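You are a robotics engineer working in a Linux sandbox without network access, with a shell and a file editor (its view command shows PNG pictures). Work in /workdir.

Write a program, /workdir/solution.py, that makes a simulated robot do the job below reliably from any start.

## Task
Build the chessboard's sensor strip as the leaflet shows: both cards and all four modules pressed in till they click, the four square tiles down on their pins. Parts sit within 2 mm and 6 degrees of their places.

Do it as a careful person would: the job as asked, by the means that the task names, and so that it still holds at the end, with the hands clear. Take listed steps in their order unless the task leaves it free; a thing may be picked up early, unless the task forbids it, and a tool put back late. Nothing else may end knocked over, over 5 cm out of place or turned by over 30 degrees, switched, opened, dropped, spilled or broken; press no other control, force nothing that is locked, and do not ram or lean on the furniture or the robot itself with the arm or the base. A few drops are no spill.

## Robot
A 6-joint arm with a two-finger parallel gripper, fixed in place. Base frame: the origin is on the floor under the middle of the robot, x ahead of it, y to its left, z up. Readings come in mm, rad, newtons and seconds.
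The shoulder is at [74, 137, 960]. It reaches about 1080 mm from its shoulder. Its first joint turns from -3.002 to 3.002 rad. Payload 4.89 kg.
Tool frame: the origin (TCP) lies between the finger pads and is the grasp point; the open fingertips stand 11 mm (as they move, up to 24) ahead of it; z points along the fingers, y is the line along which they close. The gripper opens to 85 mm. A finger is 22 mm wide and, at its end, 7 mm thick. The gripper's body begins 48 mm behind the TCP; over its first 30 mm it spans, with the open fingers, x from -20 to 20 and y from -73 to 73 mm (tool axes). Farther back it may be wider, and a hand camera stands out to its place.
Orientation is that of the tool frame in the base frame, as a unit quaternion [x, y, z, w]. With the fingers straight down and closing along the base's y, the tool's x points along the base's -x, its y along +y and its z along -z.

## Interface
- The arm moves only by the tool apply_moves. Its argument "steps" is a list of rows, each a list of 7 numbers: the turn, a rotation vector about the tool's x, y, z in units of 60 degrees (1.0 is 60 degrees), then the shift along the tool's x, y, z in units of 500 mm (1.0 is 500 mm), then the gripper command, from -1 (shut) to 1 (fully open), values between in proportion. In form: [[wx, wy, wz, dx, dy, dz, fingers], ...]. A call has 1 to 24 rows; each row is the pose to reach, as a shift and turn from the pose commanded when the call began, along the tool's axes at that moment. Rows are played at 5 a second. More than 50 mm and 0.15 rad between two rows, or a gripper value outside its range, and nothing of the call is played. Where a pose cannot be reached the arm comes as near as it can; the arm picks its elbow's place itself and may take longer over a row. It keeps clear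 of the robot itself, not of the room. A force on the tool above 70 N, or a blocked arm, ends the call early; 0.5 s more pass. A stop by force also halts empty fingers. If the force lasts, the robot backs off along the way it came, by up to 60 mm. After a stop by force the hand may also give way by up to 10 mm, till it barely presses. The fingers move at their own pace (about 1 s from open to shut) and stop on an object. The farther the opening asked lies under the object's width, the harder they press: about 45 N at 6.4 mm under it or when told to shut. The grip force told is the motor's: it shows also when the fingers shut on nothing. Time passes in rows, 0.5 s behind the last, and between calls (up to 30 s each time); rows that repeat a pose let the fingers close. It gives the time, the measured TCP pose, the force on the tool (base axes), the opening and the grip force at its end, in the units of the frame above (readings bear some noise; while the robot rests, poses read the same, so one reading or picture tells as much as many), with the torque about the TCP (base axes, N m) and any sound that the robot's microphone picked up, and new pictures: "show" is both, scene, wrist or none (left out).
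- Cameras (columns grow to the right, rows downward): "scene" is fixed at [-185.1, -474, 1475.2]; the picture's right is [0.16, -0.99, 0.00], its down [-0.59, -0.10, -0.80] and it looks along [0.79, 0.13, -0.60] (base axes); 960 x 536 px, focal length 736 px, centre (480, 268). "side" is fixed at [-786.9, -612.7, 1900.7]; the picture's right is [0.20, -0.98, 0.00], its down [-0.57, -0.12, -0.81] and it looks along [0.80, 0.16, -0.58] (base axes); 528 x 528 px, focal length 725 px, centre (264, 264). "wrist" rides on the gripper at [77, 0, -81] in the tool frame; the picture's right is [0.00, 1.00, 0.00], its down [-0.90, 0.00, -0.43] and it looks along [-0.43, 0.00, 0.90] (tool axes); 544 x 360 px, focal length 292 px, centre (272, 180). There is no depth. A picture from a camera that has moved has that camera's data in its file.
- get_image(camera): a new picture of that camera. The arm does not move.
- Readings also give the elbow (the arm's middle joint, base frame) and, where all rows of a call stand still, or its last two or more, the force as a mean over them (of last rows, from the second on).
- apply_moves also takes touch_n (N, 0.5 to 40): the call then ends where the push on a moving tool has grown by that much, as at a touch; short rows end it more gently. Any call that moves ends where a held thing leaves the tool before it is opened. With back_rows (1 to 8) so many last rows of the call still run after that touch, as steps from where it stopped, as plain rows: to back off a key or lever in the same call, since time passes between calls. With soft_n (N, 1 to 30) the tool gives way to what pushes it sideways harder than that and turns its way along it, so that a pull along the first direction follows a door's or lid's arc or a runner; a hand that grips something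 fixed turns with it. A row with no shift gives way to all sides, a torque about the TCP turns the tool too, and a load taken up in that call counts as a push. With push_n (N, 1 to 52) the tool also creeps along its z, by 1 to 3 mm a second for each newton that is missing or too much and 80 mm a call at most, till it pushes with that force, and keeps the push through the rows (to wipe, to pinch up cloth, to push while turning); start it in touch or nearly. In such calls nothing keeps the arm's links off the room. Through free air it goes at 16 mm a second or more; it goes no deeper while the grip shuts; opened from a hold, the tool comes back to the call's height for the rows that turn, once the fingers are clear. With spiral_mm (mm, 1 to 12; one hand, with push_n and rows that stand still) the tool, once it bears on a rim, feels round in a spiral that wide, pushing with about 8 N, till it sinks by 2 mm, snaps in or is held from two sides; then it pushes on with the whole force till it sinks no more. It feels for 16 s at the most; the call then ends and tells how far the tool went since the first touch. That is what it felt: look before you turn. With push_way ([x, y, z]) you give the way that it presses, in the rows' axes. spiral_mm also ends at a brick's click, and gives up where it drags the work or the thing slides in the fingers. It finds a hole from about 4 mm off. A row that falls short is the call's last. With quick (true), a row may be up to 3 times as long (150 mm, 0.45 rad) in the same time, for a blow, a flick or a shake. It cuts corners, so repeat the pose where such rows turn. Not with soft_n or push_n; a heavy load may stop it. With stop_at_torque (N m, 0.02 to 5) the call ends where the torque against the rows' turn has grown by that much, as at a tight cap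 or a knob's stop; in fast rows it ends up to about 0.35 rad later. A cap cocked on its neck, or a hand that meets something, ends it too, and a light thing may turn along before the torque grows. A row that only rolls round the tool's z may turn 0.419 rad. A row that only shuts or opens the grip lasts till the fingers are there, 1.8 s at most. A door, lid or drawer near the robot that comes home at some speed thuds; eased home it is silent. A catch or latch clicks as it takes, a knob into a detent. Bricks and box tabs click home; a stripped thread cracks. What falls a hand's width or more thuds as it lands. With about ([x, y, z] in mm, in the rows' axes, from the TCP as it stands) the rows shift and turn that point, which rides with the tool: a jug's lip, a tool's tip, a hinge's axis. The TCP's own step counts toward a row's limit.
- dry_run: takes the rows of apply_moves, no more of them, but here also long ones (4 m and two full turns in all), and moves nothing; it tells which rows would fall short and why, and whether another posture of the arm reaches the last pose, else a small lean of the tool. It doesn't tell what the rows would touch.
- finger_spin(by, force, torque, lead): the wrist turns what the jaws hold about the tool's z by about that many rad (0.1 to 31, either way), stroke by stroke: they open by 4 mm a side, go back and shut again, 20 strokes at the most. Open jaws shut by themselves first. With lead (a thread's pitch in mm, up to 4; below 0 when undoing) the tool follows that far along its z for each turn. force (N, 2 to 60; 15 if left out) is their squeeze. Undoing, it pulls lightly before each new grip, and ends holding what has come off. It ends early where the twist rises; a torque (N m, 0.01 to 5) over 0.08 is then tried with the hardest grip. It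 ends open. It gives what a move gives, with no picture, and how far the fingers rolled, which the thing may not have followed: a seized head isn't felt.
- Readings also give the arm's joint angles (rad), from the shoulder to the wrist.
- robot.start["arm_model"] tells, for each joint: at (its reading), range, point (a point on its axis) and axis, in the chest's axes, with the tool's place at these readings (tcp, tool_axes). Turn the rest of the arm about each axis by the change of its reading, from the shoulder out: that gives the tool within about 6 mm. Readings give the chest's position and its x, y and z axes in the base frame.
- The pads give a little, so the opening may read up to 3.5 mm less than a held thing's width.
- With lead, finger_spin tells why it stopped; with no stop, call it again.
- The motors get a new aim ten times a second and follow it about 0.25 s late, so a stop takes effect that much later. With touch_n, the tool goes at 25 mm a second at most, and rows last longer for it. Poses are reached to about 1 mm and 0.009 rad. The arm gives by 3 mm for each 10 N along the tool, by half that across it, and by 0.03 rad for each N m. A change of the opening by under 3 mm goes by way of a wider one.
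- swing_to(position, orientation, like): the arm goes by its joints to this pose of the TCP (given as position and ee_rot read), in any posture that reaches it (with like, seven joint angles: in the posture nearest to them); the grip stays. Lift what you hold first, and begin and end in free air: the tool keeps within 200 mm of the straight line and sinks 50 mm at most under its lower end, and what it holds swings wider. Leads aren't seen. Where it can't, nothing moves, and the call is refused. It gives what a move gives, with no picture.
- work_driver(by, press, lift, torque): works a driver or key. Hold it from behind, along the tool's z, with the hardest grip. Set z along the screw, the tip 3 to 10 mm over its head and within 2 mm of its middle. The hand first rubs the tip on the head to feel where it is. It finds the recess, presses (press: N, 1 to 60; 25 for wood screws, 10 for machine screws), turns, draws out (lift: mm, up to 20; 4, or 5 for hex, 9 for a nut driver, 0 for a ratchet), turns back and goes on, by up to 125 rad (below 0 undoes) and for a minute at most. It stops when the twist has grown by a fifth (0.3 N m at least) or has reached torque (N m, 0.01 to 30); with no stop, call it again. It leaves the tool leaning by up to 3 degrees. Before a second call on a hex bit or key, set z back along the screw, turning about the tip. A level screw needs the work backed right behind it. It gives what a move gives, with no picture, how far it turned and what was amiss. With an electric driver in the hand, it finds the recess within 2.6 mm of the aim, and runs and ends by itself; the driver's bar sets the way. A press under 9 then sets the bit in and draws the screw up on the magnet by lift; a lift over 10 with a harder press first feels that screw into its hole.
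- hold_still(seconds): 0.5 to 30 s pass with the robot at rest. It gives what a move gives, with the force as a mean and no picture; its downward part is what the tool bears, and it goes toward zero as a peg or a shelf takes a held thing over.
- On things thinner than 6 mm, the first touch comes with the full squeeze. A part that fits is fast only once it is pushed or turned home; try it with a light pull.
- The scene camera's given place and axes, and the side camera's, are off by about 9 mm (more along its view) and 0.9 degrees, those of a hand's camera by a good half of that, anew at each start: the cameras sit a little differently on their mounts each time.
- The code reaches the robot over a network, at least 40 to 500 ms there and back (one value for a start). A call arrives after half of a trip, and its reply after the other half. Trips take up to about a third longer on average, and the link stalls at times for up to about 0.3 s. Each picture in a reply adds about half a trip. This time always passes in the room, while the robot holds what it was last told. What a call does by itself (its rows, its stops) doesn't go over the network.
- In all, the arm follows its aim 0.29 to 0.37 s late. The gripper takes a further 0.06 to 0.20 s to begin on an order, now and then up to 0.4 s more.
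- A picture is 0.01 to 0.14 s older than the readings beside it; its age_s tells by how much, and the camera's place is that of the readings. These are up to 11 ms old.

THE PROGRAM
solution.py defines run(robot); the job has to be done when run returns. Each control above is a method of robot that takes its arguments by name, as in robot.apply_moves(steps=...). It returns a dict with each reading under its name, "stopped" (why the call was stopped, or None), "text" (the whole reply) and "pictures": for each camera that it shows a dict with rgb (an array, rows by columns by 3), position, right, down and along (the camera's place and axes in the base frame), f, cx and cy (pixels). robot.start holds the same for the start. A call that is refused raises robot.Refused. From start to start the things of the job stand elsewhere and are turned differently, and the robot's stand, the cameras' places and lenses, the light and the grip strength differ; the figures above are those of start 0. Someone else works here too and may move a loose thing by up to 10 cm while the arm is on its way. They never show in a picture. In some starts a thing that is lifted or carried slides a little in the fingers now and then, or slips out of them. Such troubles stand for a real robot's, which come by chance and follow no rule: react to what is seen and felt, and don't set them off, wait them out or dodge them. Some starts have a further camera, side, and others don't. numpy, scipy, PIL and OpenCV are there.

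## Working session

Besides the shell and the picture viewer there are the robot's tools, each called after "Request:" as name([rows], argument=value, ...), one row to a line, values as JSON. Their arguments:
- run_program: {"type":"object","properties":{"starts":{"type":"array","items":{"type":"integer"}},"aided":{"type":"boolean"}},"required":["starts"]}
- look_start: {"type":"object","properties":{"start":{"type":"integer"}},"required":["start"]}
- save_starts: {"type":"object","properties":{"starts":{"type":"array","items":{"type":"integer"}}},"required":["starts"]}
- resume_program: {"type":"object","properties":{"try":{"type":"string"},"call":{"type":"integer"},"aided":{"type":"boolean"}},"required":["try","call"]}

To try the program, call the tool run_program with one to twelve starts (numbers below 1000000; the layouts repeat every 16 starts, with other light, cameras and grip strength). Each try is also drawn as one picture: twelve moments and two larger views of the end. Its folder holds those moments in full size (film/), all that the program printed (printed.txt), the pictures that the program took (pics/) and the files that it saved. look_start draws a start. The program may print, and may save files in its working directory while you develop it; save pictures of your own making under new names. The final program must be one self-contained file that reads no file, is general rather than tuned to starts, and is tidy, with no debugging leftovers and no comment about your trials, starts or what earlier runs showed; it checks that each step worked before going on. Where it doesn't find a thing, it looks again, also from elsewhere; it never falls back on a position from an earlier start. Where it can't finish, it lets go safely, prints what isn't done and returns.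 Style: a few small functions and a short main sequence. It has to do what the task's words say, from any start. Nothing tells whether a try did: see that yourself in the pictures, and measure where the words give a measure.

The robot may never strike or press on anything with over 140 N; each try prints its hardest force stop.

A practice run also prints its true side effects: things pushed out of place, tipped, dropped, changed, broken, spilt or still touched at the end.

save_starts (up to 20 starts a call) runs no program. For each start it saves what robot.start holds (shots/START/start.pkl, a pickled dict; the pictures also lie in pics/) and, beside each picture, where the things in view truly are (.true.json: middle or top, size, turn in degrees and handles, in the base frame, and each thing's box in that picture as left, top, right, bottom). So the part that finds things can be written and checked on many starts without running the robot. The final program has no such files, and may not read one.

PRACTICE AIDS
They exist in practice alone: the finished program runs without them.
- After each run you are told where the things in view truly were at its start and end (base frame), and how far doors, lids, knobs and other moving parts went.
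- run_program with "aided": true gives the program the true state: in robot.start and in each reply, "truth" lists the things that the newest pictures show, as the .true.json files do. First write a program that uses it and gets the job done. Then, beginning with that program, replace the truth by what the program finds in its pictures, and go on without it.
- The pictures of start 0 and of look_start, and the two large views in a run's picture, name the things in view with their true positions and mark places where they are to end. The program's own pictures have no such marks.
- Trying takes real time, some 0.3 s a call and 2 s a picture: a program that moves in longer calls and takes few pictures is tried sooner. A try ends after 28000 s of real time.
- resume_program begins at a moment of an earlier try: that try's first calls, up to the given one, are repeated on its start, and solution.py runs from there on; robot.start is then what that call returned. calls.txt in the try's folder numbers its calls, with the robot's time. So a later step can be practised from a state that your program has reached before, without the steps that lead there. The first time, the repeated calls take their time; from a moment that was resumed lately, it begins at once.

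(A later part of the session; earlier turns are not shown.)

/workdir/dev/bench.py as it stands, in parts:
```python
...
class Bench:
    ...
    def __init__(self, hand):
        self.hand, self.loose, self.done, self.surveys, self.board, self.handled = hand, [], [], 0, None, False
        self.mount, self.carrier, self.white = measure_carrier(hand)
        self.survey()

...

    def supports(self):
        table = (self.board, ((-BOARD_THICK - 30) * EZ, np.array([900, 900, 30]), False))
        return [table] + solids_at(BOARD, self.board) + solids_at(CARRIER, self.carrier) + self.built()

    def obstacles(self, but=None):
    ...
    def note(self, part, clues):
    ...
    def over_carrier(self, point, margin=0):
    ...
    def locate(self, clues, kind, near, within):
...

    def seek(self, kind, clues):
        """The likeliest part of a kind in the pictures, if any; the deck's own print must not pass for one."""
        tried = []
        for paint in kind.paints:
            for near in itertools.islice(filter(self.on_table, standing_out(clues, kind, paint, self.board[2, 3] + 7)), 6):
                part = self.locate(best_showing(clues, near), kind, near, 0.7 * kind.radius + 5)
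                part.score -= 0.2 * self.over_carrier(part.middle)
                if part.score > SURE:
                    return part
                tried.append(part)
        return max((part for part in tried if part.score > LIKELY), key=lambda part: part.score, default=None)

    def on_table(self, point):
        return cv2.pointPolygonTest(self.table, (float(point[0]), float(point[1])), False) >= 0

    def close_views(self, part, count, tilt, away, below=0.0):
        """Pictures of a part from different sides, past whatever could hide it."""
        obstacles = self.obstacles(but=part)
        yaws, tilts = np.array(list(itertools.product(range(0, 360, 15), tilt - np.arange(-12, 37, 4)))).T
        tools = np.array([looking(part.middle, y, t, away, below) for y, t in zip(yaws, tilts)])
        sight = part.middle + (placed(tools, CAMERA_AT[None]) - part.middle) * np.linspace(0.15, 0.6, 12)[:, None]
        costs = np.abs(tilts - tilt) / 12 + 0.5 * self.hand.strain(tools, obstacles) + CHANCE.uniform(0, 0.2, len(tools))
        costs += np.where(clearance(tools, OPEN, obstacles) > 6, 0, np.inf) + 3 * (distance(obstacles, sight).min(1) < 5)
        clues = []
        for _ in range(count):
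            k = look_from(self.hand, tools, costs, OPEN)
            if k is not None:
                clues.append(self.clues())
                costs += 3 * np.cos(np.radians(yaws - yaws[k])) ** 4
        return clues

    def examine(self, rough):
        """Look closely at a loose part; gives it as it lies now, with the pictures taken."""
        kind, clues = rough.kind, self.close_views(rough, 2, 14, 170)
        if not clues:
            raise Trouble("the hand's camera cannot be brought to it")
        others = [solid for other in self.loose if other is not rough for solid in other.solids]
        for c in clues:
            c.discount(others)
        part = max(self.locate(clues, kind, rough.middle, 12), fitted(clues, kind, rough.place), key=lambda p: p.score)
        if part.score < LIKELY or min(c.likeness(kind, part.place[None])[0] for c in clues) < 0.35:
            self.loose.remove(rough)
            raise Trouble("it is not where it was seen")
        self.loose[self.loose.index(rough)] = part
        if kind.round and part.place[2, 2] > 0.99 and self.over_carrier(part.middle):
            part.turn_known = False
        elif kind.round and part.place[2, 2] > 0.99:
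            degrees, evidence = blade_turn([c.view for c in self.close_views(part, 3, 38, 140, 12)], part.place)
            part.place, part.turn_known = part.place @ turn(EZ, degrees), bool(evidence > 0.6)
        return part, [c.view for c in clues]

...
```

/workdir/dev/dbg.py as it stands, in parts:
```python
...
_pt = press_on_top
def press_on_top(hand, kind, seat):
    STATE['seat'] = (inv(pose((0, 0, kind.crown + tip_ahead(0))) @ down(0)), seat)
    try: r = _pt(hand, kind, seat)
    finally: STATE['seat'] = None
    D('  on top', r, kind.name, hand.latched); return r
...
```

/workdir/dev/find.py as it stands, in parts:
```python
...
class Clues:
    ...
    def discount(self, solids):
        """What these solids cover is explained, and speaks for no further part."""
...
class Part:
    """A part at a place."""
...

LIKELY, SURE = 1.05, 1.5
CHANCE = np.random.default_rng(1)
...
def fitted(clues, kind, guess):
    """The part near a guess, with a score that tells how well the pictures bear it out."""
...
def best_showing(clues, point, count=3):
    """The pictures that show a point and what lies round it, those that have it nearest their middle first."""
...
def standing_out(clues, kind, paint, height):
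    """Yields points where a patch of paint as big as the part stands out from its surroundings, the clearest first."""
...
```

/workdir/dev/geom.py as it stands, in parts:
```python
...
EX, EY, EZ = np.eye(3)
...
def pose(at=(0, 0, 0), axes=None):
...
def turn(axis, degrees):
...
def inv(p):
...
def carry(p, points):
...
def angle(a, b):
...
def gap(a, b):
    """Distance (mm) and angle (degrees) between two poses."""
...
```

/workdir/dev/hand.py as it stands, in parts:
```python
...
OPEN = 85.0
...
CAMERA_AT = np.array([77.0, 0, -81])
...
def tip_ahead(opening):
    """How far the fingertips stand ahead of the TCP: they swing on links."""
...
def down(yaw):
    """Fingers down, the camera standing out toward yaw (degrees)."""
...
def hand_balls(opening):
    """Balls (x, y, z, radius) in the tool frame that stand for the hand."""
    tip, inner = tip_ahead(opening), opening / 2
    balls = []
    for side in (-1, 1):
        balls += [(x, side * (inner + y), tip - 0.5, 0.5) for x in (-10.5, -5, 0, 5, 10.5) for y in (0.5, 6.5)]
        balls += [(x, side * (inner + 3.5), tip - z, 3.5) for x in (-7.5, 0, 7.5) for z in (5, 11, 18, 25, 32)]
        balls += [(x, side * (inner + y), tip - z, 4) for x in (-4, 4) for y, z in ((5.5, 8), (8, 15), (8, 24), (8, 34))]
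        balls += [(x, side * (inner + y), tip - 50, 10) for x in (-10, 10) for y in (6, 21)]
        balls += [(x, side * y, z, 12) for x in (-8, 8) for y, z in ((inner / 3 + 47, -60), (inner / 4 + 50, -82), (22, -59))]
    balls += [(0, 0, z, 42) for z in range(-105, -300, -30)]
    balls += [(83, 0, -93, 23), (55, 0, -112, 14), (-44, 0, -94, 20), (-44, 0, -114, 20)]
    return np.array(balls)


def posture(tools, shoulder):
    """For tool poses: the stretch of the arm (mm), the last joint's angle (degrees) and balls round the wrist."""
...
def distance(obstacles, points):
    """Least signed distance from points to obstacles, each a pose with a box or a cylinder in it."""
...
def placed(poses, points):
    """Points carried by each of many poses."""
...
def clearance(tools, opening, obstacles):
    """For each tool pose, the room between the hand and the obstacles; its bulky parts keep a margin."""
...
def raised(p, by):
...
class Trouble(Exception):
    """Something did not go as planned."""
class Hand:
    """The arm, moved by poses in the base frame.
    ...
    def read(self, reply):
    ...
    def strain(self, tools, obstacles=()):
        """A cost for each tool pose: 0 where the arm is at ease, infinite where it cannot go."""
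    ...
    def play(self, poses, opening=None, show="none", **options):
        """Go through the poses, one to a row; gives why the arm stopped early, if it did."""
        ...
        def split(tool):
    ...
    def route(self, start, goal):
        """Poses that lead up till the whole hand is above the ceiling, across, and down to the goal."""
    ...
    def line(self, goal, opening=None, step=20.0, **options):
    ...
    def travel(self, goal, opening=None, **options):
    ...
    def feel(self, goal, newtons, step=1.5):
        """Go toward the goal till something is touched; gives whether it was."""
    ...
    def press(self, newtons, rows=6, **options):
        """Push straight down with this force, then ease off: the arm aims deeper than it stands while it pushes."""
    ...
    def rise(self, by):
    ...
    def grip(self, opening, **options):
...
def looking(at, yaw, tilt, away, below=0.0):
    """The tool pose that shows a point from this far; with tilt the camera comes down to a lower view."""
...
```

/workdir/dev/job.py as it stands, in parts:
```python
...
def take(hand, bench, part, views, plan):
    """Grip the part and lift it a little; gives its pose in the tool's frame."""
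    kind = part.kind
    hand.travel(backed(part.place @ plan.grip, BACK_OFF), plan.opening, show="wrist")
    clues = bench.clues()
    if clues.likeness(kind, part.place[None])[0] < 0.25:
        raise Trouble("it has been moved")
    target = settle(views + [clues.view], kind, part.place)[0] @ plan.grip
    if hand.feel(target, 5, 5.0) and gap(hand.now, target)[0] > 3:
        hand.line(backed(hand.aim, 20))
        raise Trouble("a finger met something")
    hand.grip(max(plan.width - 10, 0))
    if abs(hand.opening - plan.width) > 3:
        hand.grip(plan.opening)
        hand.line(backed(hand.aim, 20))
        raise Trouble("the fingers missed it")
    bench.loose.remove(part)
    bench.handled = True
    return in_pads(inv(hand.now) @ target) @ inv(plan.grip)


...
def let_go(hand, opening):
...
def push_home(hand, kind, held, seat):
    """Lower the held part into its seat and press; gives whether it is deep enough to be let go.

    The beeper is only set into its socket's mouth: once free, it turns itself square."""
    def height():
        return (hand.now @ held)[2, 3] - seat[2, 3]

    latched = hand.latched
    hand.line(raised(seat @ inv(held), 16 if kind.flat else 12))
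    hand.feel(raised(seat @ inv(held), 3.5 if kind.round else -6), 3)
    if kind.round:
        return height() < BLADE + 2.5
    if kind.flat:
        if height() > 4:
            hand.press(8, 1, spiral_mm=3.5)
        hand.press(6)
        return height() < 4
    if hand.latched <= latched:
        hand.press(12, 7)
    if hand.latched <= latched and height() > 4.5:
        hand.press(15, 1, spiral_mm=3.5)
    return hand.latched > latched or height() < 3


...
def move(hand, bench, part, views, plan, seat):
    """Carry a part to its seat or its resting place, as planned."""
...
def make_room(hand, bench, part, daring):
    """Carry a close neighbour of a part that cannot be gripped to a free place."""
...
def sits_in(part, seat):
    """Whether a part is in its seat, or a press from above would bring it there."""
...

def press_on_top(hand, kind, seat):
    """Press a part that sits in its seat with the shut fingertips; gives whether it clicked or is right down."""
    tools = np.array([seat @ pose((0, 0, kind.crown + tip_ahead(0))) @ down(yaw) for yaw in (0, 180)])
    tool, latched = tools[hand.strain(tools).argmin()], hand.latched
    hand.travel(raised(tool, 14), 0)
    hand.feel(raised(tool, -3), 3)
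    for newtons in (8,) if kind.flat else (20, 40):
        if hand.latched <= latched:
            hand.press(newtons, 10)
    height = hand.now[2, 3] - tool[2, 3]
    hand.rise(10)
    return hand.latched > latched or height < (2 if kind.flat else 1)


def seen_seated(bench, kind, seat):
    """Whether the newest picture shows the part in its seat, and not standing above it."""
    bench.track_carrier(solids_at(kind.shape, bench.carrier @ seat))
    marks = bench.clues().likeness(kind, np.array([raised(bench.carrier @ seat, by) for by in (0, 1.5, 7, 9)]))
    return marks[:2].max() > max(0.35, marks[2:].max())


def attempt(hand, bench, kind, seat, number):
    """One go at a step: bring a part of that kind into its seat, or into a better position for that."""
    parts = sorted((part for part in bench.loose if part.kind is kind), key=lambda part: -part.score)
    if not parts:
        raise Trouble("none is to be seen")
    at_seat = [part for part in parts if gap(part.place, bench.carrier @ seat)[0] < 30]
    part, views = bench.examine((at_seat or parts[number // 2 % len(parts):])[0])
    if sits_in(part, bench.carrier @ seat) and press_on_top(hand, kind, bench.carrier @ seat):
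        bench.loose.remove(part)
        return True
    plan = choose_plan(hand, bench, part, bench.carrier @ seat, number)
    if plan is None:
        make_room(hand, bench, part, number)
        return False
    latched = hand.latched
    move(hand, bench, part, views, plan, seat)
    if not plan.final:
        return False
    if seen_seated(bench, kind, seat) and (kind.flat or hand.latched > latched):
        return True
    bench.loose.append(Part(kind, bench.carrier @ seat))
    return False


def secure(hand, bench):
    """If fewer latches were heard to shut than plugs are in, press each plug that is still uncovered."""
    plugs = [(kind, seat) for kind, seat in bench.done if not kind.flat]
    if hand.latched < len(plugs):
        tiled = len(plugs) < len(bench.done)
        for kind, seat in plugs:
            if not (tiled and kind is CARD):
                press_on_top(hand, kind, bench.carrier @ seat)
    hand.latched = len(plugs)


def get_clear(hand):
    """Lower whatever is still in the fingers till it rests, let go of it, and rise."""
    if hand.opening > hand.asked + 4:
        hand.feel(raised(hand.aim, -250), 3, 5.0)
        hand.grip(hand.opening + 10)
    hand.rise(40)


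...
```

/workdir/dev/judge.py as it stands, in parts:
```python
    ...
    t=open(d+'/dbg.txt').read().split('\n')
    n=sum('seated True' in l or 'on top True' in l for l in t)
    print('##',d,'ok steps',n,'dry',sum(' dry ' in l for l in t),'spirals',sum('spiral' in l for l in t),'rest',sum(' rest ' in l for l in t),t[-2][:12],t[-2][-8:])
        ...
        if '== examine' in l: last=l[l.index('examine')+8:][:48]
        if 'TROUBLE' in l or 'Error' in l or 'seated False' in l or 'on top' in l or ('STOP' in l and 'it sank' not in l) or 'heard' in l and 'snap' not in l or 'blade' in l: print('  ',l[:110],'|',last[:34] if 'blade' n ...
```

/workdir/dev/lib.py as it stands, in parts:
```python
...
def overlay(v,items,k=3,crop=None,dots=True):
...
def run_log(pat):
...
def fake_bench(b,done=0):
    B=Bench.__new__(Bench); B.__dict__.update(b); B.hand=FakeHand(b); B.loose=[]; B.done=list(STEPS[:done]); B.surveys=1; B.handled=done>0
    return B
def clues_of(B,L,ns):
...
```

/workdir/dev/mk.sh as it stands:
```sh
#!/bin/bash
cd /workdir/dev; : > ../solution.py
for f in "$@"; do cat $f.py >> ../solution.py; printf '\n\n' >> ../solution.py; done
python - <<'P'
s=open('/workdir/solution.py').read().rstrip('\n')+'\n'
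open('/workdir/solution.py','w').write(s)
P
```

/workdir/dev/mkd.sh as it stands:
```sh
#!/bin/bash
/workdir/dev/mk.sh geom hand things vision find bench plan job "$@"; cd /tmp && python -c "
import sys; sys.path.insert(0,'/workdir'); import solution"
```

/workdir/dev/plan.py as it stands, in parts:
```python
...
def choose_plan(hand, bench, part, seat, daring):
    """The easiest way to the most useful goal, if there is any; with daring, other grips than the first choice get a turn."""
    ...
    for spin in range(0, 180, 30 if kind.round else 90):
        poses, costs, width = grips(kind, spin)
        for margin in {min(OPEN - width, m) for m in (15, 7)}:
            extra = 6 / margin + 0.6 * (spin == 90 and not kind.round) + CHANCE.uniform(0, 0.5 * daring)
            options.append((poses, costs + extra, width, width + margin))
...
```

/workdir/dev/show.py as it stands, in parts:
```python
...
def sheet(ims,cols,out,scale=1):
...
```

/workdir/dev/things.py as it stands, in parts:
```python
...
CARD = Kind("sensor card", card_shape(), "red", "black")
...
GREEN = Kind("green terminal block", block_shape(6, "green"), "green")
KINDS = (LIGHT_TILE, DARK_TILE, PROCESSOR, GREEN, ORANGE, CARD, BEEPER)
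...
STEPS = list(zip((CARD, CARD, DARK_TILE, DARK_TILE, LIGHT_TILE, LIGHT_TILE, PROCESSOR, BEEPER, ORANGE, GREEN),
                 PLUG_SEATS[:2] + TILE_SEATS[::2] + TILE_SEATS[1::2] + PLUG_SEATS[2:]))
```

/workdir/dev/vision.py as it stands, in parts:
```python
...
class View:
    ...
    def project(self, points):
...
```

```bash
cd /workdir/dev
grep survey ../runs/017_start3/dbg.txt | head -3 | cut -c150-; grep survey ../runs/017_start15/dbg.txt | cut -c1-260; cat > t12.py <<'E'
from lib import *
L,b=run_log('017_start3'); B=fake_bench(b,1); hand=B.hand
print([ (p[:3,3],s[0],s[1]) for p,s in b['tall']], b['board'][:3,3])
part=Part(CARD,pose((641,-820,740))@turn(EZ,40))
obst=B.obstacles()
for away in (170,210,260):
  for tilt in (38,26,14,2,-10,-22,-34,-46):
    tools=np.array([looking(part.middle,y,tilt,away) for y in range(0,360,30)])
    st,roll,_=posture(tools,hand.shoulder)
    print(away,tilt,' '.join('%4d%s'%(s,'r' if abs(r)>166 else 'c' if c<6 else 'w' if not np.isfinite(k) and s<800 else '*' if s<800 else ' ') for s,r,c,k in zip(st,roll,clearance(tools,OPEN,obst),hand.strain(tools,obst))))
B.loose=[part]
print(choose_plan(hand,B,part,B.carrier@STEPS[1][1],0))
L,b=run_log('017_start15'); B=fake_bench(b); C=clues_of(B,L,range(11,27))
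g=np.array([555,-576,750.]); print(carry(inv(B.board),g),B.on_table(g))
ims=[]
for c in best_showing(C,g):
    ims.append(overlay(c.view,[(GREEN.shape,pose(g-10*EZ))],4,(100,70),False))
    print(c.view.project(g))
for c in C: c.discount(B.hand.tall)
for near in itertools.islice(standing_out(C,GREEN,GREEN.paints[0],761),30): print(carry(inv(B.board),near).round(),B.on_table(near))
for k in range(3):
    p=B.locate(best_showing(C,g),GREEN,g,15); print(p.score,p.middle)
sheet(ims,3,'/tmp/a.png')
E
python t12.py
```

```text
6,1,-5) sen:2.3(294,181,-2) sen:2.2(340,-134,11) bee:2.3(315,-57,13)
06,1,-5) sen:2.2(340,-134,11) bee:2.3(315,-57,13) sen:1.5(423,324,-4)
6,1,-5) bee:2.3(315,-57,13) sen:1.5(423,324,-4)
[26 49] survey 23.3 2 lig:2.3(-23,-71,5) lig:2.4(-194,-142,4) dar:2.3(-353,168,1) dar:2.2(-255,-23,5) pro:1.9(166,133,12) ora:1.6(71,-133,14) sen:2.2(42,171,-2) sen:2.2(175,-68,12) bee:2.0(364,-45,12)
[190 502] survey 11.6 2 
[207 541] survey 12.8 2 gre:1.3(242,187,5)
[(array([ 655.61, -406.37,  754.35]), array([533.41, 171.13,   9.96]), array([ 97.57, 115.56,  24.01])), (array([ 841.06, -580.36,  740.36]), array([  0,  18, 150]), array([225,  20, 150]))] [ 655.61 -406.37  754.35]
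170 38 1030c  933c  836c  762c  725*  739*  800   899  1004  1081  1113r 1095c
170 26  988c  921c  851c  797c  771*  782*  827   896   969  1024  1047r 1035c
170 14  947c  910c  872   842c  829   835   860   897   936   966   979r  972c
170 2  906c  902c  898   895   894   895   897   901   905   908   909r  909 
170 -10  868   898   929   952   963   957c  937c  908   878   854c  843r  848 
170 -22  834   896   961  1010  1031  1020c  979c  918c  855c  805c  782r  792*
170 -34  806   898   995  1067  1097  1081c 1020c  930c  838c  767c  733r  746*
170 -46  785*  905  1031  1121  1158  1138c 1061c  944c  829c  743c  699r  714*
210 38 1057c  945c  827c  735*  689*  707*  786*  906  1027  1114  1150r 1130c
210 26 1012c  931c  844c  774*  741*  755*  814   901   989  1054  1082r 1067c
210 14  967c  919c  867c  826   807   816   851   901   952   991  1008r  999c
210 2  922c  909   896   885   881   883   892   905   918   928   933r  930 
210 -10  879   903   929   949   958   953   936   912   886   867   858r  862 
210 -22  839   901   965  1013  1034  1023c  982c  922   859c  811   788r  798*
210 -34  805   903  1003  1077  1108  1091c 1028c  935c  838c  764*  728r  742*
210 -46  780*  909  1043  1137  1175  1154c 1075c  951c  825c  731*  682r  700*
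260 38 1092c  962c  820c  703*  644*  669*  770*  916  1057  1156  1197r 1175 
260 26 1044c  946c  837c  748*  705*  725*  801   909  1016  1092  1125r 1108c
260 14  994c  931c  863c  807   781*  794*  841   908   975  1025  1046r 1035c
260 2  944c  920   895   875   866   870   887   911   936   955   963r  959 
260 -10  894   913   932   947   953   950   937   918   900   886   879r  882 
260 -22  848   909   972  1020  1040  1029   988c  929   868   820   798r  808 
260 -34  808   910  1015  1091  1122  1105c 1041c  944c  842   763*  724r  740*
260 -46  775*  917  1059  1158  1198  1176c 1093c  961c  824c  719*  664r  685*
<lib.Plan object at 0x7fdec6c63380>
[240.09 198.91  -4.47] True
[341.96 251.67]
[241. 202.   7.] True
[-170.   84.    7.] True
[-170.    5.    7.] True
[171.   4.   7.] True
[107.  11.   7.] True
[170.  78.   7.] True
[126.  85.   7.] True
[-115.   42.    7.] True
[170.  39.   7.] True
[-67.  84.   7.] True
[30.  5.  7.] True
[46. 85.  7.] True
[-104.   22.    7.] True
[-52.  73.   7.] True
[31. 73.  7.] True
[-32.   5.   7.] True
[-21.  36.   7.] True
[5. 8. 7.] True
[-34.  84.   7.] True
[139.   4.   7.] True
[-50.  15.   7.] True
[-12.  75.   7.] True
[11. 84.  7.] True
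[157.  61.   7.] True
[106.  65.   7.] True
[-30.  59.   7.] True
[-147.   86.    7.] True
[-166.   49.    7.] True
[-52.  40.   7.] True
[ 3. 61.  7.] True
1.0793196064895239 [ 553.92 -575.68  750.14]
1.0347382398503444 [ 552.42 -575.23  752.32]
1.3264129739080255 [ 553.8  -576.62  750.91]
```

View /tmp/a.png

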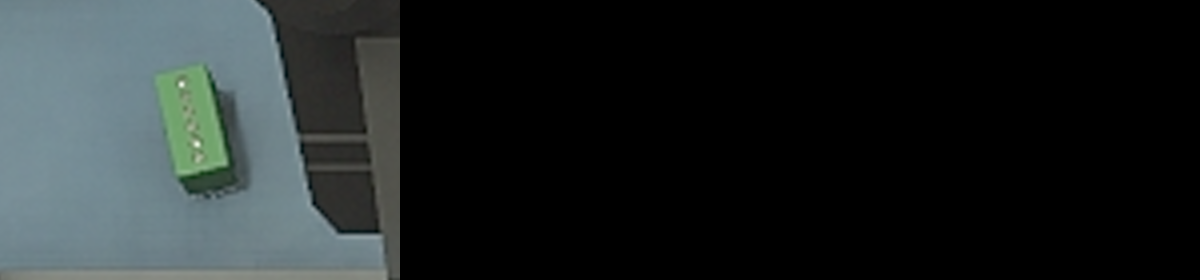

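```bash
cd /workdir/dev; python - <<'E'
s=open('hand.py').read()
s=s.replace('''for x in (-4, 4) for y, z in ((5.5, 8), (8, 15), (8, 24), (8, 34))]''','''for x in (-6, 0, 6) for y, z in ((7.5, 9.5), (10, 13.5), (11, 20), (11, 27), (11, 34))]''')
open('hand.py','w').write(s)

s=open('bench.py').read()
a=s.index("        yaws, tilts = np.array("); b=s.index("        clues = []\n        for _ in range(count)")
s=s[:a]+'''        yaws, tilts, aways = np.array(list(itertools.product(range(0, 360, 15), range(-50, 51, 4), away + np.array([0, 40, 90])))).T
        tools = np.array([looking(part.middle, *choice, below) for choice in zip(yaws, tilts, aways)])
        sight = part.middle + (placed(tools, CAMERA_AT[None]) - part.middle) * np.linspace(0.15, 0.6, 12)[:, None]
        costs = np.abs(tilts - tilt) / 12 + (aways - away) / 30 + 0.5 * self.hand.strain(tools, obstacles)
        costs += np.where(clearance(tools, OPEN, obstacles) > 6, CHANCE.uniform(0, 0.2, len(tools)), np.inf)
        costs += 5 * (distance(obstacles, sight).min(1) < 5)
'''+s[b:]
s=s.replace('''        self.hand, self.loose, self.done, self.surveys, self.board, self.handled = hand, [], [], 0, None, False
''','''        self.hand, self.board, self.surveys, self.handled = hand, None, 0, False
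        self.loose, self.done, self.phantoms, self.bad_grips = [], [], [], []
''')
open('bench.py','w').write(s)

s=open('plan.py').read()
s=s.replace('''        for margin in {min(OPEN - width, m) for m in (15, 7)}:
''','''        closing = (part.place @ poses[0])[:3, 1]
        costs += 2.5 * sum(gap(bad, part.place)[0] < 45 and abs(bad[:3, 1] @ closing) > 0.95 for bad in bench.bad_grips)
        for margin in {min(OPEN - width, m) for m in (15, 7)}:
''')
open('plan.py','w').write(s)

s=open('job.py').read()
a=s.index("    if hand.feel(target, 5, 5.0)"); b=s.index("    bench.loose.remove(part)\n    bench.handled")
s=s[:a]+'''    bumped = hand.feel(target, 5, 5.0) and gap(hand.now, target)[0] > 3
    if not bumped:
        hand.grip(max(plan.width - 10, 0))
    if bumped or abs(hand.opening - plan.width) > 3:
        bench.bad_grips.append(target)
        let_go(hand, plan.opening)
        raise Trouble("a finger met something" if bumped else "the fingers missed it")
'''+s[b:]
s=s.replace('''Grip the part and lift it a little; gives''','''Grip the part; gives''')
s=s.replace('''        hand.press(12, 7)
    if hand.latched <= latched and height() > 4.5:
        hand.press(15, 1, spiral_mm=3.5)
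    return hand.latched > latched or height() < 3
''','''        hand.press(16, 7)
    if hand.latched <= latched and height() > 3.5:
        hand.press(16, 1, spiral_mm=3.5)
    return hand.latched > latched or height() < 3.5
''')
a=s.index("def press_on_top"); b=s.index("def seen_seated")
s=s[:a]+'''def press_on_top(hand, kind, seat, latches):
    """Press a part in its seat with the shut fingertips, harder unless so many latches are shut; gives whether it is down."""
    tools = np.array([seat @ pose((0, 0, kind.crown + tip_ahead(0))) @ down(yaw) for yaw in (0, 180)])
    tool = tools[np.argmin(hand.strain(tools) + [gap(hand.now, t)[1] / 180 for t in tools])]
    if np.linalg.norm((tool - hand.now)[:2, 3]) < 25:
        hand.line(raised(tool, 14), 0)
    else:
        hand.travel(raised(tool, 14), 0)
    hand.feel(raised(tool, -3), 3)
    hand.press(8 if kind.flat else 20, 8)
    if hand.latched < latches:
        hand.press(40, 10)
    height = hand.now[2, 3] - tool[2, 3]
    hand.rise(10)
    return height < (2.5 if hand.latched >= latches else 1.2)


'''+s[b:]
a=s.index("def attempt"); b=s.index("def get_clear")
s=s[:a]+'''def attempt(hand, bench, kind, seat, number):
    """One go at a step: bring a part of that kind into its seat, or into a better position for that."""
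    parts = sorted((part for part in bench.loose if part.kind is kind), key=lambda part: -part.score)
    if not parts:
        raise Trouble("none is to be seen")
    at_seat = [part for part in parts if gap(part.place, bench.carrier @ seat)[0] < 30]
    part, views = bench.examine((at_seat or parts[number // 2 % len(parts):])[0])
    latches = len(bench.plugs()) + (not kind.flat)
    if sits_in(part, bench.carrier @ seat) and press_on_top(hand, kind, bench.carrier @ seat, latches):
        bench.loose.remove(part)
        return True
    plan = choose_plan(hand, bench, part, bench.carrier @ seat, number)
    if plan is None:
        make_room(hand, bench, part, number)
        return False
    move(hand, bench, part, views, plan, seat)
    if not plan.final:
        return False
    if seen_seated(bench, kind, seat) and (kind.flat or press_on_top(hand, kind, bench.carrier @ seat, latches)):
        return True
    bench.loose.append(Part(kind, bench.carrier @ seat))
    return False


def secure(hand, bench):
    """If fewer latches were heard to shut than plugs are in, press each plug that is still uncovered."""
    plugs = bench.plugs()
    for kind, seat in plugs:
        if hand.latched < len(plugs) and (kind is not CARD or len(plugs) == len(bench.done)):
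            press_on_top(hand, kind, bench.carrier @ seat, len(plugs))
    hand.latched = len(plugs)


'''+s[b:]
open('job.py','w').write(s)
s=open('bench.py').read()
s=s.replace('''    def supports(self):''','''    def plugs(self):
        return [(kind, seat) for kind, seat in self.done if not kind.flat]

    def supports(self):''')
open('bench.py','w').write(s)
s=open('dbg.py').read()
s=s.replace("def press_on_top(hand, kind, seat):","def press_on_top(hand, kind, seat, n):").replace("_pt(hand, kind, seat)","_pt(hand, kind, seat, n)")
open('dbg.py','w').write(s)
s=open('lib.py').read()
s=s.replace("B.loose=[];","B.loose=[]; B.phantoms=[]; B.bad_grips=[];")
open('lib.py','w').write(s)
E
cat > t_seek.py <<'E'
from lib import *
for pat in sys.argv[1:]:
    L,b=run_log(pat); B=fake_bench(b); ns=[n for n,t,r in L if t=='survey'][:8]; C=clues_of(B,L,ns)
    T={}
    for n,t,r in L:
        if n in ns:
            for q in r['truth']: T[(q['name'],*np.round(np.array(q['centre'])/8))]=q
    for c in C: c.discount(B.hand.tall)
    out=[]
    for kind in KINDS:
        tr=[np.array(q['centre']) for q in T.values() if q['name']==kind.name]
        res=[]
        for paint in kind.paints:
            for near in itertools.islice(filter(B.on_table, standing_out(C, kind, paint, B.board[2, 3] + 7)), 5):
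                p=B.locate(best_showing(C,near),kind,near,0.7*kind.radius+5); p.score-=0.2*B.over_carrier(p.middle)
                res.append((p,min(np.linalg.norm(p.middle-t) for t in tr)))
        good=[]
        for p,d in sorted(res,key=lambda x:-x[0].score):
            if d<10 and all(np.linalg.norm(p.middle-g.middle)>20 for g in good): good.append(p)
        bad=max([p.score for p,d in res if d>45],default=0)
        out.append('%s %s|%.2f'%(kind.name[:3],','.join('%.2f'%p.score for p in good),bad))
        for p in good: B.note(p,C)
    print(pat,'  '.join(out),flush=True)
E
(python t_seek.py 017_start{3,5,6,7} 015_start{2,4} 014_start{0,1} > /tmp/a.txt &  python t_seek.py 017_start{11,12,14,15} 015_start{10,13} 014_start{8,9} > /tmp/b.txt; wait); cat /tmp/a.txt /tmp/b.txt
```

```text
Traceback (most recent call last):
  File "/workdir/dev/t_seek.py", line 14, in <module>
    for near in itertools.islice(filter(B.on_table, standing_out(C, kind, paint, B.board[2, 3] + 7)), 5):
                ~~~~~~~~~~~~~~~~^^^^^^^^^^^^^^^^^^^^^^^^^^^^^^^^^^^^^^^^^^^^^^^^^^^^^^^^^^^^^^^^^^^^^^^^
  File "/workdir/dev/find.py", line 301, in standing_out
    best = np.argmax([heat.max() for heat in heats])
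ValueError: attempt to get argmax of an empty sequence
Traceback (most recent call last):
  File "/workdir/dev/t_seek.py", line 14, in <module>
    for near in itertools.islice(filter(B.on_table, standing_out(C, kind, paint, B.board[2, 3] + 7)), 5):
                ~~~~~~~~~~~~~~~~^^^^^^^^^^^^^^^^^^^^^^^^^^^^^^^^^^^^^^^^^^^^^^^^^^^^^^^^^^^^^^^^^^^^^^^^
  File "/workdir/dev/find.py", line 301, in standing_out
    best = np.argmax([heat.max() for heat in heats])
ValueError: attempt to get argmax of an empty sequence
```

```bash
cd /workdir/dev; python - <<'E'
s=open('t_seek.py').read()
s=s.replace("ns=[n for n,t,r in L if t=='survey'][:8];","end=int([l for l in open(sorted(glob.glob(f'/workdir/runs/{pat}/dbg.txt'))[-1]) if 'survey' in l][0][1:].split()[0]); ns=[n for n,t,r in L if n<=end][-8:];")
open('t_seek.py','w').write(s)
E
export OMP_NUM_THREADS=1 OPENBLAS_NUM_THREADS=1
(python t_seek.py 017_start{3,5,6,7} 015_start{2,4} 014_start{0,1} > /tmp/a.txt &  python t_seek.py 017_start{11,12,14,15} 015_start{10,13} 014_start{8,9} > /tmp/b.txt; wait); cat /tmp/a.txt /tmp/b.txt
```

```text
017_start3 lig 2.14,2.08|0.00  dar 2.18,2.15|0.00  pro 1.94|0.00  gre 1.73|0.47  ora 1.84|0.61  sen 2.26,2.20|1.48  bee 2.36|1.09
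017_start5 lig 2.36,2.24|0.00  dar 2.36,2.01|0.00  pro 1.88|0.00  gre 1.60|0.39  ora 1.73|0.68  sen 2.26,1.99|0.48  bee 1.55|0.39
017_start6 lig 2.46,2.33|0.00  dar 2.18,2.00|0.00  pro 1.61|0.00  gre 1.60|0.36  ora 1.69|0.90  sen 2.04,2.02|0.63  bee 2.01|0.91
017_start7 lig 2.30,2.24|0.00  dar 2.28,2.21|0.00  pro 1.88|0.00  gre |0.49  ora 1.66|0.57  sen 2.19,2.10|0.47  bee 1.76|0.62
015_start2 lig 2.22,2.10|0.00  dar 2.22,1.98|0.00  pro 1.74|0.00  gre 1.76|0.52  ora 1.56|0.00  sen 2.07,1.96|0.81  bee 1.69|0.46
015_start4 lig 2.51,2.36|0.00  dar 2.25,2.06|0.00  pro 2.03|0.00  gre 1.63|0.61  ora 1.64|0.87  sen 2.23,2.02|0.53  bee 1.93|0.44
014_start0 lig 2.31,2.26|0.00  dar 2.15,1.84|0.00  pro 1.67|0.00  gre 1.14|0.25  ora 1.69|0.00  sen 2.04,1.94|0.92  bee 1.67|1.08
014_start1 lig 2.25,2.22|0.00  dar 2.27,2.11|0.00  pro 1.79|0.00  gre 1.36|0.32  ora 1.54|0.00  sen 2.22,1.80|0.59  bee 2.00|0.50
017_start11 lig 2.43,2.09|0.00  dar 2.17,2.16|0.00  pro 1.64|0.00  gre 1.51|0.44  ora 1.47|0.74  sen 2.14,1.92|0.31  bee 1.79|0.50
017_start12 lig 2.25,2.21|0.00  dar 2.09,2.05|0.00  pro 1.84|0.00  gre 1.46|0.40  ora 1.70|0.63  sen 2.19,2.02|0.54  bee 1.58|0.34
017_start14 lig 2.22,2.21|0.00  dar 2.19,1.90|0.00  pro 1.62|0.00  gre 1.43|0.37  ora 1.64|0.66  sen 2.16,2.01|0.56  bee 1.69|0.56
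017_start15 lig 2.41,2.35|0.00  dar 2.28,2.20|0.00  pro 1.91|0.00  gre 1.62|0.61  ora 1.62|0.71  sen 2.24,2.19|0.81  bee 2.00|0.96
015_start10 lig 2.26,2.07|0.00  dar 2.17,1.97|0.00  pro 1.85|0.00  gre 1.43|0.53  ora 1.63|0.18  sen 2.12,1.54|1.09  bee 1.62|0.80
015_start13 lig 2.46,2.42|0.00  dar 2.39,2.18|0.00  pro 1.85|0.00  gre 1.59|0.43  ora 1.55|0.00  sen 2.13|1.08  bee 2.21|0.50
014_start8 lig 2.27,2.12|0.00  dar 2.29,2.27|0.00  pro 2.05|0.00  gre 1.48|0.68  ora 1.77|0.74  sen 2.13,2.10|1.02  bee 1.82|1.15
014_start9 lig 2.40,2.39|0.00  dar 2.30,2.13|0.00  pro 2.00|0.00  gre 1.58|0.39  ora 1.75|0.63  sen 2.23,2.22|0.58  bee 1.57|0.50
```

```bash
cd /workdir/dev; python - <<'E'
s=open('bench.py').read()
a=s.index("    def seek("); b=s.index("    def on_table")
s=s[:a]+'''    def seek(self, kind, clues):
        """The likeliest part of a kind in the pictures, if any; the deck's print and earlier mistakes count against one."""
        spots = [list(filter(self.on_table, standing_out(clues, kind, paint, self.board[2, 3] + 7))) for paint in kind.paints]
        tried = []
        for over, points in itertools.product((False, True), spots):
            for near in [point for point in points if self.over_carrier(point) == over][:6]:
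                part = self.locate(best_showing(clues, near), kind, near, 0.7 * kind.radius + 5)
                mistakes = sum(p.kind is kind and np.linalg.norm(p.middle - part.middle) < 20 for p in self.phantoms)
                part.score -= 0.2 * self.over_carrier(part.middle) + 0.3 * mistakes
                if part.score > SURE:
                    return part
                tried.append(part)
        return max((part for part in tried if part.score > POSSIBLE), key=lambda part: part.score, default=None)

'''+s[b:]
s=s.replace('''        part = max(self.locate(clues, kind, rough.middle, 12), fitted(clues, kind, rough.place), key=lambda p: p.score)
''','''        part = fitted(clues, kind, rough.place)
        for within in (12, 6, 18):
            part = max(part, self.locate(clues, kind, rough.middle, within), key=lambda p: p.score)
            if part.score > SURE:
                break
''')
s=s.replace('''            self.loose.remove(rough)
            raise''','''            self.loose.remove(rough)
            self.phantoms.append(rough)
            raise''')
open('bench.py','w').write(s)
s=open('find.py').read()
s=s.replace("LIKELY, SURE = 1.05, 1.5","POSSIBLE, LIKELY, SURE = 0.8, 1.1, 1.55")
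open('find.py','w').write(s)
E
cat > t_seek2.py <<'E'
from lib import *
for pat in sys.argv[1:]:
    L,b=run_log(pat); B=fake_bench(b); end=int([l for l in open(sorted(glob.glob(f'/workdir/runs/{pat}/dbg.txt'))[-1]) if 'survey' in l][0][1:].split()[0]); ns=[n for n,t,r in L if n<=end][-8:]; C=clues_of(B,L,ns)
    T=[q for n,t,r in L if n in ns for q in r['truth']]
    for c in C: c.discount(B.hand.tall)
    out=[]; t0=time.process_time()
    for kind in KINDS:
        for _ in range([k for k,_ in STEPS].count(kind)):
            p=B.seek(kind,C); B.note(p,C)
            if p is None: out.append(kind.name[:3]+' NONE'); continue
            q=min((q for q in T if q['name']==kind.name),key=lambda q:np.linalg.norm(p.middle-q['centre'])); d=np.linalg.norm(p.middle-q['centre'])
            out.append('%s %.2f%s'%(kind.name[:3],p.score,' BAD%.0f'%d if d>6 else ' TILT' if abs(angle(p.place[:3,2],EZ)-q['tilt'])>15 and not kind.flat else ''))
    print(pat,' '.join(out),round(time.process_time()-t0),flush=True)
E
export OMP_NUM_THREADS=1 OPENBLAS_NUM_THREADS=1
(python t_seek2.py 017_start{3,5,6,7} 015_start{2,4,7} 014_start{0,1} > /tmp/a.txt &  python t_seek2.py 017_start{11,12,14,15} 015_start{10,13,3} 014_start{8,9} > /tmp/b.txt; wait); cat /tmp/a.txt /tmp/b.txt
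```

```text
017_start3 lig 2.14 lig 2.08 dar 2.08 dar 2.18 pro 1.93 gre 1.60 ora 1.79 sen 2.26 sen 2.20 bee 2.31 11
017_start5 lig 2.24 lig 2.36 dar 2.01 dar 2.36 pro 1.87 gre 1.60 ora 1.71 sen 2.17 sen 1.99 bee 1.57 14
017_start6 lig 2.30 lig 2.32 dar 2.18 dar 1.97 pro 1.59 gre 1.60 ora 1.69 sen 2.01 sen 2.03 bee 1.95 15
017_start7 lig 2.15 lig 2.24 dar 2.11 dar 2.28 pro 1.87 gre 1.59 ora 1.67 sen 2.19 sen 2.14 bee 1.76 15
015_start2 lig 2.10 lig 2.22 dar 2.22 dar 1.96 pro 1.62 gre 1.68 ora 1.57 TILT sen 2.06 sen 1.95 bee 1.70 13
015_start4 lig 2.36 lig 2.10 dar 2.25 dar 2.06 pro 1.81 gre 1.63 ora 1.63 sen 2.00 sen 2.20 bee 1.93 17
015_start7 lig 2.06 lig 2.28 dar 2.21 dar 2.11 pro 1.88 gre 1.58 ora 1.64 sen 2.20 sen 1.91 bee 1.72 16
014_start0 lig 2.26 lig 2.31 dar 1.84 dar 2.15 pro 1.67 gre 1.60 ora 1.69 sen 1.94 sen 2.04 bee 1.66 15
014_start1 lig 2.18 lig 2.25 dar 2.28 dar 2.11 pro 1.79 gre 1.36 ora 1.45 TILT sen 1.98 sen 1.80 bee 2.00 23
017_start11 lig 2.43 lig 2.04 dar 2.18 dar 2.09 pro 1.62 gre 1.60 ora 1.55 sen 1.91 sen 2.13 bee 1.82 13
017_start12 lig 1.94 lig 2.22 dar 1.87 dar 1.99 pro 1.84 gre 1.48 ora 1.71 sen 2.19 sen 2.02 bee 1.62 27
017_start14 lig 2.21 lig 2.20 dar 1.90 dar 1.94 pro 1.62 gre 1.48 ora 1.64 sen 2.15 sen 1.78 bee 1.68 26
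017_start15 lig 2.35 lig 2.41 dar 2.28 dar 2.20 pro 1.91 gre 1.63 ora 1.62 sen 2.24 sen 2.19 bee 2.01 13
015_start10 lig 2.26 lig 2.07 dar 1.95 dar 1.97 pro 1.85 gre 1.40 ora 1.63 sen 2.01 sen 1.54 bee 1.62 45
015_start13 lig 2.46 lig 2.42 dar 2.39 dar 2.18 pro 1.86 gre 1.59 ora 1.55 sen 2.13 sen 1.29 bee 2.17 31
015_start3 lig 2.06 lig 2.12 dar 2.10 dar 2.16 pro 1.90 gre 1.71 ora 1.89 BAD7 sen 2.26 sen 2.16 bee 2.34 12
014_start8 lig 2.27 lig 2.12 dar 2.29 dar 2.27 pro 2.05 gre 1.47 ora 1.77 sen 2.09 sen 2.10 bee 1.80 24
014_start9 lig 2.24 lig 2.40 dar 2.13 dar 2.30 pro 1.94 gre 1.55 ora 1.65 sen 2.22 sen 2.23 bee 1.53 19
```

```bash
cd /workdir/dev; python - <<'E'
s=open('bench.py').read()
s=s.replace('''        part = fitted(clues, kind, rough.place)
        for within in (12, 6, 18):
            part = max(part, self.locate(clues, kind, rough.middle, within), key=lambda p: p.score)
            if part.score > SURE:
                break
''','''        found = [fitted(clues, kind, rough.place)] + [self.locate(clues, kind, rough.middle, within) for within in (7, 16)]
        part = max(found, key=lambda p: p.score)
''')
open('bench.py','w').write(s)
E
cat > inj.py <<'E'
# ======== development only: let go of carried parts on purpose
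_rng = np.random.default_rng()
_travel = Hand.travel
STATE['drops'] = 0
def travel(h, goal, opening=None, **k):
    if h.opening > h.asked + 4 and STATE['drops'] < 4 and _rng.random() < 0.4:
        STATE['drops'] += 1
        poses = h.route(h.aim, goal); n = int(_rng.integers(2, len(poses) + 1)); asked = h.asked
        h.play(poses[:n - 1]); h.play((poses + poses[-1:] * 3)[n - 1:n + 2], min(h.opening + 10, 85)); h.grip(asked)
        D('INJECT drop', n, len(poses), carry(inv(STATE['bench'].carrier), h.now[:3, 3]))
        raise Trouble("injected drop")
    return _travel(h, goal, opening, **k)
Hand.travel = travel
E
sed -i "s/if 'TROUBLE' in l or/if 'INJECT' in l or 'NONE' in l or 'inspect' in l and '[]' not in l or 'TROUBLE' in l or/; s/or 'on top' in l or/or 'on top False' in l or/; s/sum('seated True' in l or 'on top True' in l for l in t)/sum('seated True' in l for l in t)/" judge.py; ./mkd.sh dbg
```

```text
(no output)
```

Request:
run_program(starts=[3,7,2,4,0,13], aided=true)

```text
start 3: the program ran to its end; ended at 786 s after 285 calls; force stops 0; side effects: none; picture: runs/021_start3/film.png
truly, at the start (base frame, mm): dark square tile middle [673.0, -192.0, 759.0], turned -56.0 degrees; light square tile middle [751.0, -554.0, 753.0], turned -44.0 degrees; dark square tile middle [815.0, -236.0, 759.0], turned -170.0 degrees; light square tile middle [622.0, -293.0, 759.0], turned -83.0 degrees; sensor card middle [575.0, -743.0, 750.0], turned 37.0 degrees; sensor card middle [319.0, -552.0, 764.0], turned -29.0 degrees; processor module middle [429.0, -397.0, 758.0], turned -44.0 degrees; beeper middle [391.0, -589.0, 763.0], turned -98.0 degrees; orange terminal block middle [370.0, -692.0, 748.0], turned -8.0 degrees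; green terminal block middle [463.0, -330.0, 750.0], turned -119.0 degrees; sensor kit board middle [655.0, -407.0, 750.0], turned -135.0 degrees
truly, at the end (base frame, mm): dark square tile middle [788.0, -328.0, 798.0], turned 46.0 degrees; light square tile middle [676.0, -444.0, 798.0], turned -134.0 degrees; dark square tile middle [714.0, -406.0, 798.0], turned -134.0 degrees; light square tile middle [751.0, -367.0, 798.0], turned 47.0 degrees; sensor card middle [769.0, -347.0, 781.0], turned 46.0 degrees; sensor card middle [695.0, -425.0, 781.0], turned 47.0 degrees; processor module middle [637.0, -517.0, 781.0], turned -133.0 degrees; beeper middle [598.0, -557.0, 781.0], turned -133.0 degrees; orange terminal block middle [602.0, -481.0, 782.0], turned 46.0 degrees; green terminal block middle [564.0, -521.0, 782.0], turned -134.0 degrees; strip carrier middle [685.0, -435.0, 778.0], turned -134.0 degrees; sensor kit board middle [655.0, -407.0, 750.0], turned -135.0 degrees; sensor strip leaflet middle [909.0, -638.0, 873.0], turned -135.0 degrees
light square tile: it has been moved
the sensor strip is built

start 7: the program ran to its end; ended at 788 s after 276 calls; force stops 0; side effects: none; picture: runs/021_start7/film.png
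truly, at the start (base frame, mm): dark square tile middle [685.0, -74.0, 759.0], turned 86.0 degrees; light square tile middle [883.0, -42.0, 745.0], turned 125.0 degrees; dark square tile middle [407.0, -227.0, 759.0], turned 123.0 degrees; light square tile middle [775.0, 54.0, 752.0], turned 78.0 degrees; sensor card middle [210.0, -560.0, 750.0], turned 141.0 degrees; sensor card middle [366.0, -611.0, 764.0], turned -37.0 degrees; processor module middle [421.0, -540.0, 763.0], turned 18.0 degrees; beeper middle [409.0, -470.0, 763.0], turned 56.0 degrees; orange terminal block middle [307.0, -407.0, 764.0], turned 90.0 degrees; green terminal block middle [303.0, -222.0, 750.0], turned 112.0 degrees; sensor kit board middle [514.0, -265.0, 750.0], turned -135.0 degrees; strip carrier middle [546.0, -297.0, 778.0], turned -135.0 degrees; yellow duster middle [252.0, -748.0, 756.0]; wash dish middle [256.0, -750.0, 753.0], turned -135.0 degrees
truly, at the end (base frame, mm): dark square tile middle [651.0, -192.0, 798.0], turned 45.0 degrees; light square tile middle [536.0, -307.0, 798.0], turned -135.0 degrees; dark square tile middle [574.0, -269.0, 798.0], turned -135.0 degrees; light square tile middle [613.0, -230.0, 798.0], turned 45.0 degrees; sensor card middle [555.0, -288.0, 781.0], turned 45.0 degrees; sensor card middle [631.0, -212.0, 781.0], turned 45.0 degrees; processor module middle [495.0, -378.0, 781.0], turned -135.0 degrees; beeper middle [455.0, -418.0, 781.0], turned 45.0 degrees; orange terminal block middle [461.0, -341.0, 782.0], turned 45.0 degrees; green terminal block middle [421.0, -381.0, 782.0], turned 45.0 degrees; strip carrier middle [545.0, -298.0, 778.0], turned -135.0 degrees; sensor kit board middle [514.0, -265.0, 750.0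], turned -135.0 degrees; sensor strip leaflet middle [660.0, -575.0, 873.0], turned -133.0 degrees
light square tile: it slipped out of the fingers
the sensor strip is built

start 2: the program ran to its end; ended at 946 s after 370 calls; force stops 0; side effects: none; picture: runs/021_start2/film.png
truly, at the start (base frame, mm): dark square tile middle [520.0, -189.0, 759.0], turned -46.0 degrees; light square tile middle [546.0, -37.0, 759.0], turned -16.0 degrees; dark square tile middle [728.0, -146.0, 759.0], turned -154.0 degrees; light square tile middle [793.0, -32.0, 759.0], turned -153.0 degrees; sensor card middle [156.0, -372.0, 751.0], turned -159.0 degrees; sensor card middle [216.0, -317.0, 749.0], turned 42.0 degrees; processor module middle [313.0, -378.0, 763.0], turned -54.0 degrees; beeper middle [393.0, -255.0, 763.0], turned -89.0 degrees; orange terminal block middle [212.0, -458.0, 764.0], turned -66.0 degrees; green terminal block middle [345.0, -161.0, 748.0], turned 158.0 degrees; strip carrier middle [546.0, -297.0, 778.0], turned -135.0 degrees; sensor kit board middle [514.0, -265.0, 750.0], turned -135.0 degrees; sensor strip leaflet middle [689.0, -554.0, 873.0], turned -136.0 degrees
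truly, at the end (base frame, mm): dark square tile middle [655.0, -160.0, 798.0], turned 47.0 degrees; light square tile middle [619.0, -199.0, 798.0], turned 47.0 degrees; dark square tile middle [582.0, -239.0, 798.0], turned -133.0 degrees; light square tile middle [545.0, -278.0, 798.0], turned 48.0 degrees; sensor card middle [564.0, -258.0, 781.0], turned -133.0 degrees; sensor card middle [637.0, -179.0, 781.0], turned 47.0 degrees; processor module middle [508.0, -351.0, 781.0], turned -133.0 degrees; beeper middle [470.0, -393.0, 781.0], turned -133.0 degrees; orange terminal block middle [472.0, -316.0, 782.0], turned -133.0 degrees; green terminal block middle [434.0, -357.0, 782.0], turned -133.0 degrees; strip carrier middle [554.0, -269.0, 778.0], turned -133.0 degrees; sensor kit board middle [514.0, -265.0, 750.0], turned -135.0 degrees; sensor strip leaflet middle [689.0, -554.0, 873.0], turned -136.0 degrees
sensor card: stopped in row 10: the held thing left the tool
sensor card: it would not go in
the sensor strip is built

start 4: the program ran to its end; ended at 604 s after 249 calls; force stops 0; side effects: none; picture: runs/021_start4/film.png
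truly, at the start (base frame, mm): dark square tile middle [1006.0, -141.0, 757.0], turned 163.0 degrees; light square tile middle [818.0, -94.0, 759.0], turned -26.0 degrees; dark square tile middle [608.0, -145.0, 755.0], turned -60.0 degrees; light square tile middle [702.0, -63.0, 757.0], turned 160.0 degrees; sensor card middle [557.0, -289.0, 764.0], turned -170.0 degrees; sensor card middle [329.0, -507.0, 764.0], turned -17.0 degrees; processor module middle [467.0, -674.0, 763.0], turned -175.0 degrees; beeper middle [637.0, -247.0, 763.0], turned -69.0 degrees; orange terminal block middle [450.0, -288.0, 748.0], turned 11.0 degrees; green terminal block middle [525.0, -405.0, 764.0], turned 96.0 degrees
truly, at the end (base frame, mm): dark square tile middle [716.0, -338.0, 798.0], turned -135.0 degrees; light square tile middle [678.0, -376.0, 798.0], turned 45.0 degrees; dark square tile middle [793.0, -262.0, 798.0], turned 45.0 degrees; light square tile middle [754.0, -300.0, 798.0], turned -136.0 degrees; sensor card middle [697.0, -357.0, 781.0], turned -135.0 degrees; sensor card middle [774.0, -281.0, 781.0], turned 45.0 degrees; processor module middle [637.0, -448.0, 781.0], turned 45.0 degrees; beeper middle [598.0, -487.0, 781.0], turned -135.0 degrees; orange terminal block middle [603.0, -411.0, 782.0], turned -135.0 degrees; green terminal block middle [564.0, -451.0, 782.0], turned 45.0 degrees; strip carrier middle [687.0, -368.0, 778.0], turned -135.0 degrees; sensor kit board middle [655.0, -336.0, 750.0], turned -135.0 degrees; sensor strip leaflet middle [980.0, -482.0, 873.0], turned -142.0 degrees
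sensor card: it has been moved
the sensor strip is built

start 0: the program ran to its end; ended at 719 s after 253 calls; force stops 0; side effects: none; picture: runs/021_start0/film.png
truly, at the start (base frame, mm): dark square tile middle [804.0, -411.0, 758.0], turned -49.0 degrees; light square tile middle [858.0, -51.0, 754.0], turned 46.0 degrees; dark square tile middle [613.0, -274.0, 759.0], turned 36.0 degrees; light square tile middle [651.0, -176.0, 759.0], turned -28.0 degrees; sensor card middle [507.0, -732.0, 753.0], turned 91.0 degrees; sensor card middle [473.0, -428.0, 764.0], turned -132.0 degrees; processor module middle [512.0, -265.0, 763.0], turned 15.0 degrees; beeper middle [475.0, -614.0, 763.0], turned -64.0 degrees; orange terminal block middle [484.0, -555.0, 764.0], turned 177.0 degrees; green terminal block middle [512.0, -359.0, 764.0], turned -152.0 degrees
truly, at the end (base frame, mm): dark square tile middle [679.0, -374.0, 798.0], turned 45.0 degrees; light square tile middle [640.0, -411.0, 798.0], turned -135.0 degrees; dark square tile middle [756.0, -299.0, 798.0], turned 44.0 degrees; light square tile middle [718.0, -337.0, 798.0], turned 44.0 degrees; sensor card middle [660.0, -393.0, 781.0], turned -136.0 degrees; sensor card middle [737.0, -317.0, 781.0], turned 44.0 degrees; processor module middle [599.0, -483.0, 781.0], turned -136.0 degrees; beeper middle [559.0, -522.0, 781.0], turned -136.0 degrees; orange terminal block middle [565.0, -446.0, 782.0], turned 44.0 degrees; green terminal block middle [525.0, -485.0, 782.0], turned 44.0 degrees; strip carrier middle [649.0, -403.0, 778.0], turned -136.0 degrees; sensor kit board middle [620.0, -371.0, 750.0], turned -135.0 degrees; sensor strip leaflet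 middle [930.0, -539.0, 873.0], turned -133.0 degrees
dark square tile: stopped in row 8: the held thing left the tool
the sensor strip is built

start 13: the program ran to its end; ended at 930 s after 317 calls; force stops 0; side effects: none; picture: runs/021_start13/film.png
truly, at the start (base frame, mm): dark square tile middle [907.0, -146.0, 759.0], turned 66.0 degrees; light square tile middle [616.0, -73.0, 755.0], turned 135.0 degrees; dark square tile middle [791.0, -146.0, 759.0], turned 53.0 degrees; light square tile middle [532.0, -250.0, 759.0], turned 180.0 degrees; sensor card middle [282.0, -374.0, 749.0], turned -154.0 degrees; sensor card middle [211.0, -454.0, 750.0], turned -143.0 degrees; processor module middle [585.0, -590.0, 749.0], turned -59.0 degrees; beeper middle [430.0, -700.0, 763.0], turned -161.0 degrees; orange terminal block middle [379.0, -443.0, 764.0], turned -74.0 degrees; green terminal block middle [571.0, -155.0, 764.0], turned -64.0 degrees
truly, at the end (base frame, mm): dark square tile middle [907.0, -146.0, 759.0], turned 66.0 degrees; light square tile middle [615.0, -73.0, 755.0], turned 135.0 degrees; dark square tile middle [791.0, -146.0, 759.0], turned 53.0 degrees; light square tile middle [532.0, -250.0, 759.0], turned 180.0 degrees; sensor card middle [709.0, -254.0, 781.0], turned -132.0 degrees; sensor card middle [211.0, -454.0, 750.0], turned -143.0 degrees; processor module middle [585.0, -590.0, 749.0], turned -59.0 degrees; beeper middle [430.0, -700.0, 763.0], turned -161.0 degrees; orange terminal block middle [379.0, -443.0, 764.0], turned -74.0 degrees; green terminal block middle [571.0, -155.0, 764.0], turned -64.0 degrees; strip carrier middle [628.0, -345.0, 778.0], turned -132.0 degrees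; sensor kit board middle [585.0, -336.0, 750.0], turned -135.0 degrees; sensor strip leaflet middle [836.0, -540.0, 873.0], turned -136.0 degrees
sensor card: stopped in row 9: the held thing left the tool
sensor card: a finger met something
sensor card: a finger met something
sensor card: a finger met something
sensor card: a finger met something
sensor card: a finger met something
sensor card: a finger met something
sensor card: a finger met something
sensor card: the fingers find no room round it
sensor card: the fingers find no room round it
sensor card: the fingers find no room round it
sensor card: a finger met something
not done: sensor card, sensor card, dark square tile, dark square tile, light square tile, light square tile, processor module, beeper, orange terminal block, green terminal block
```

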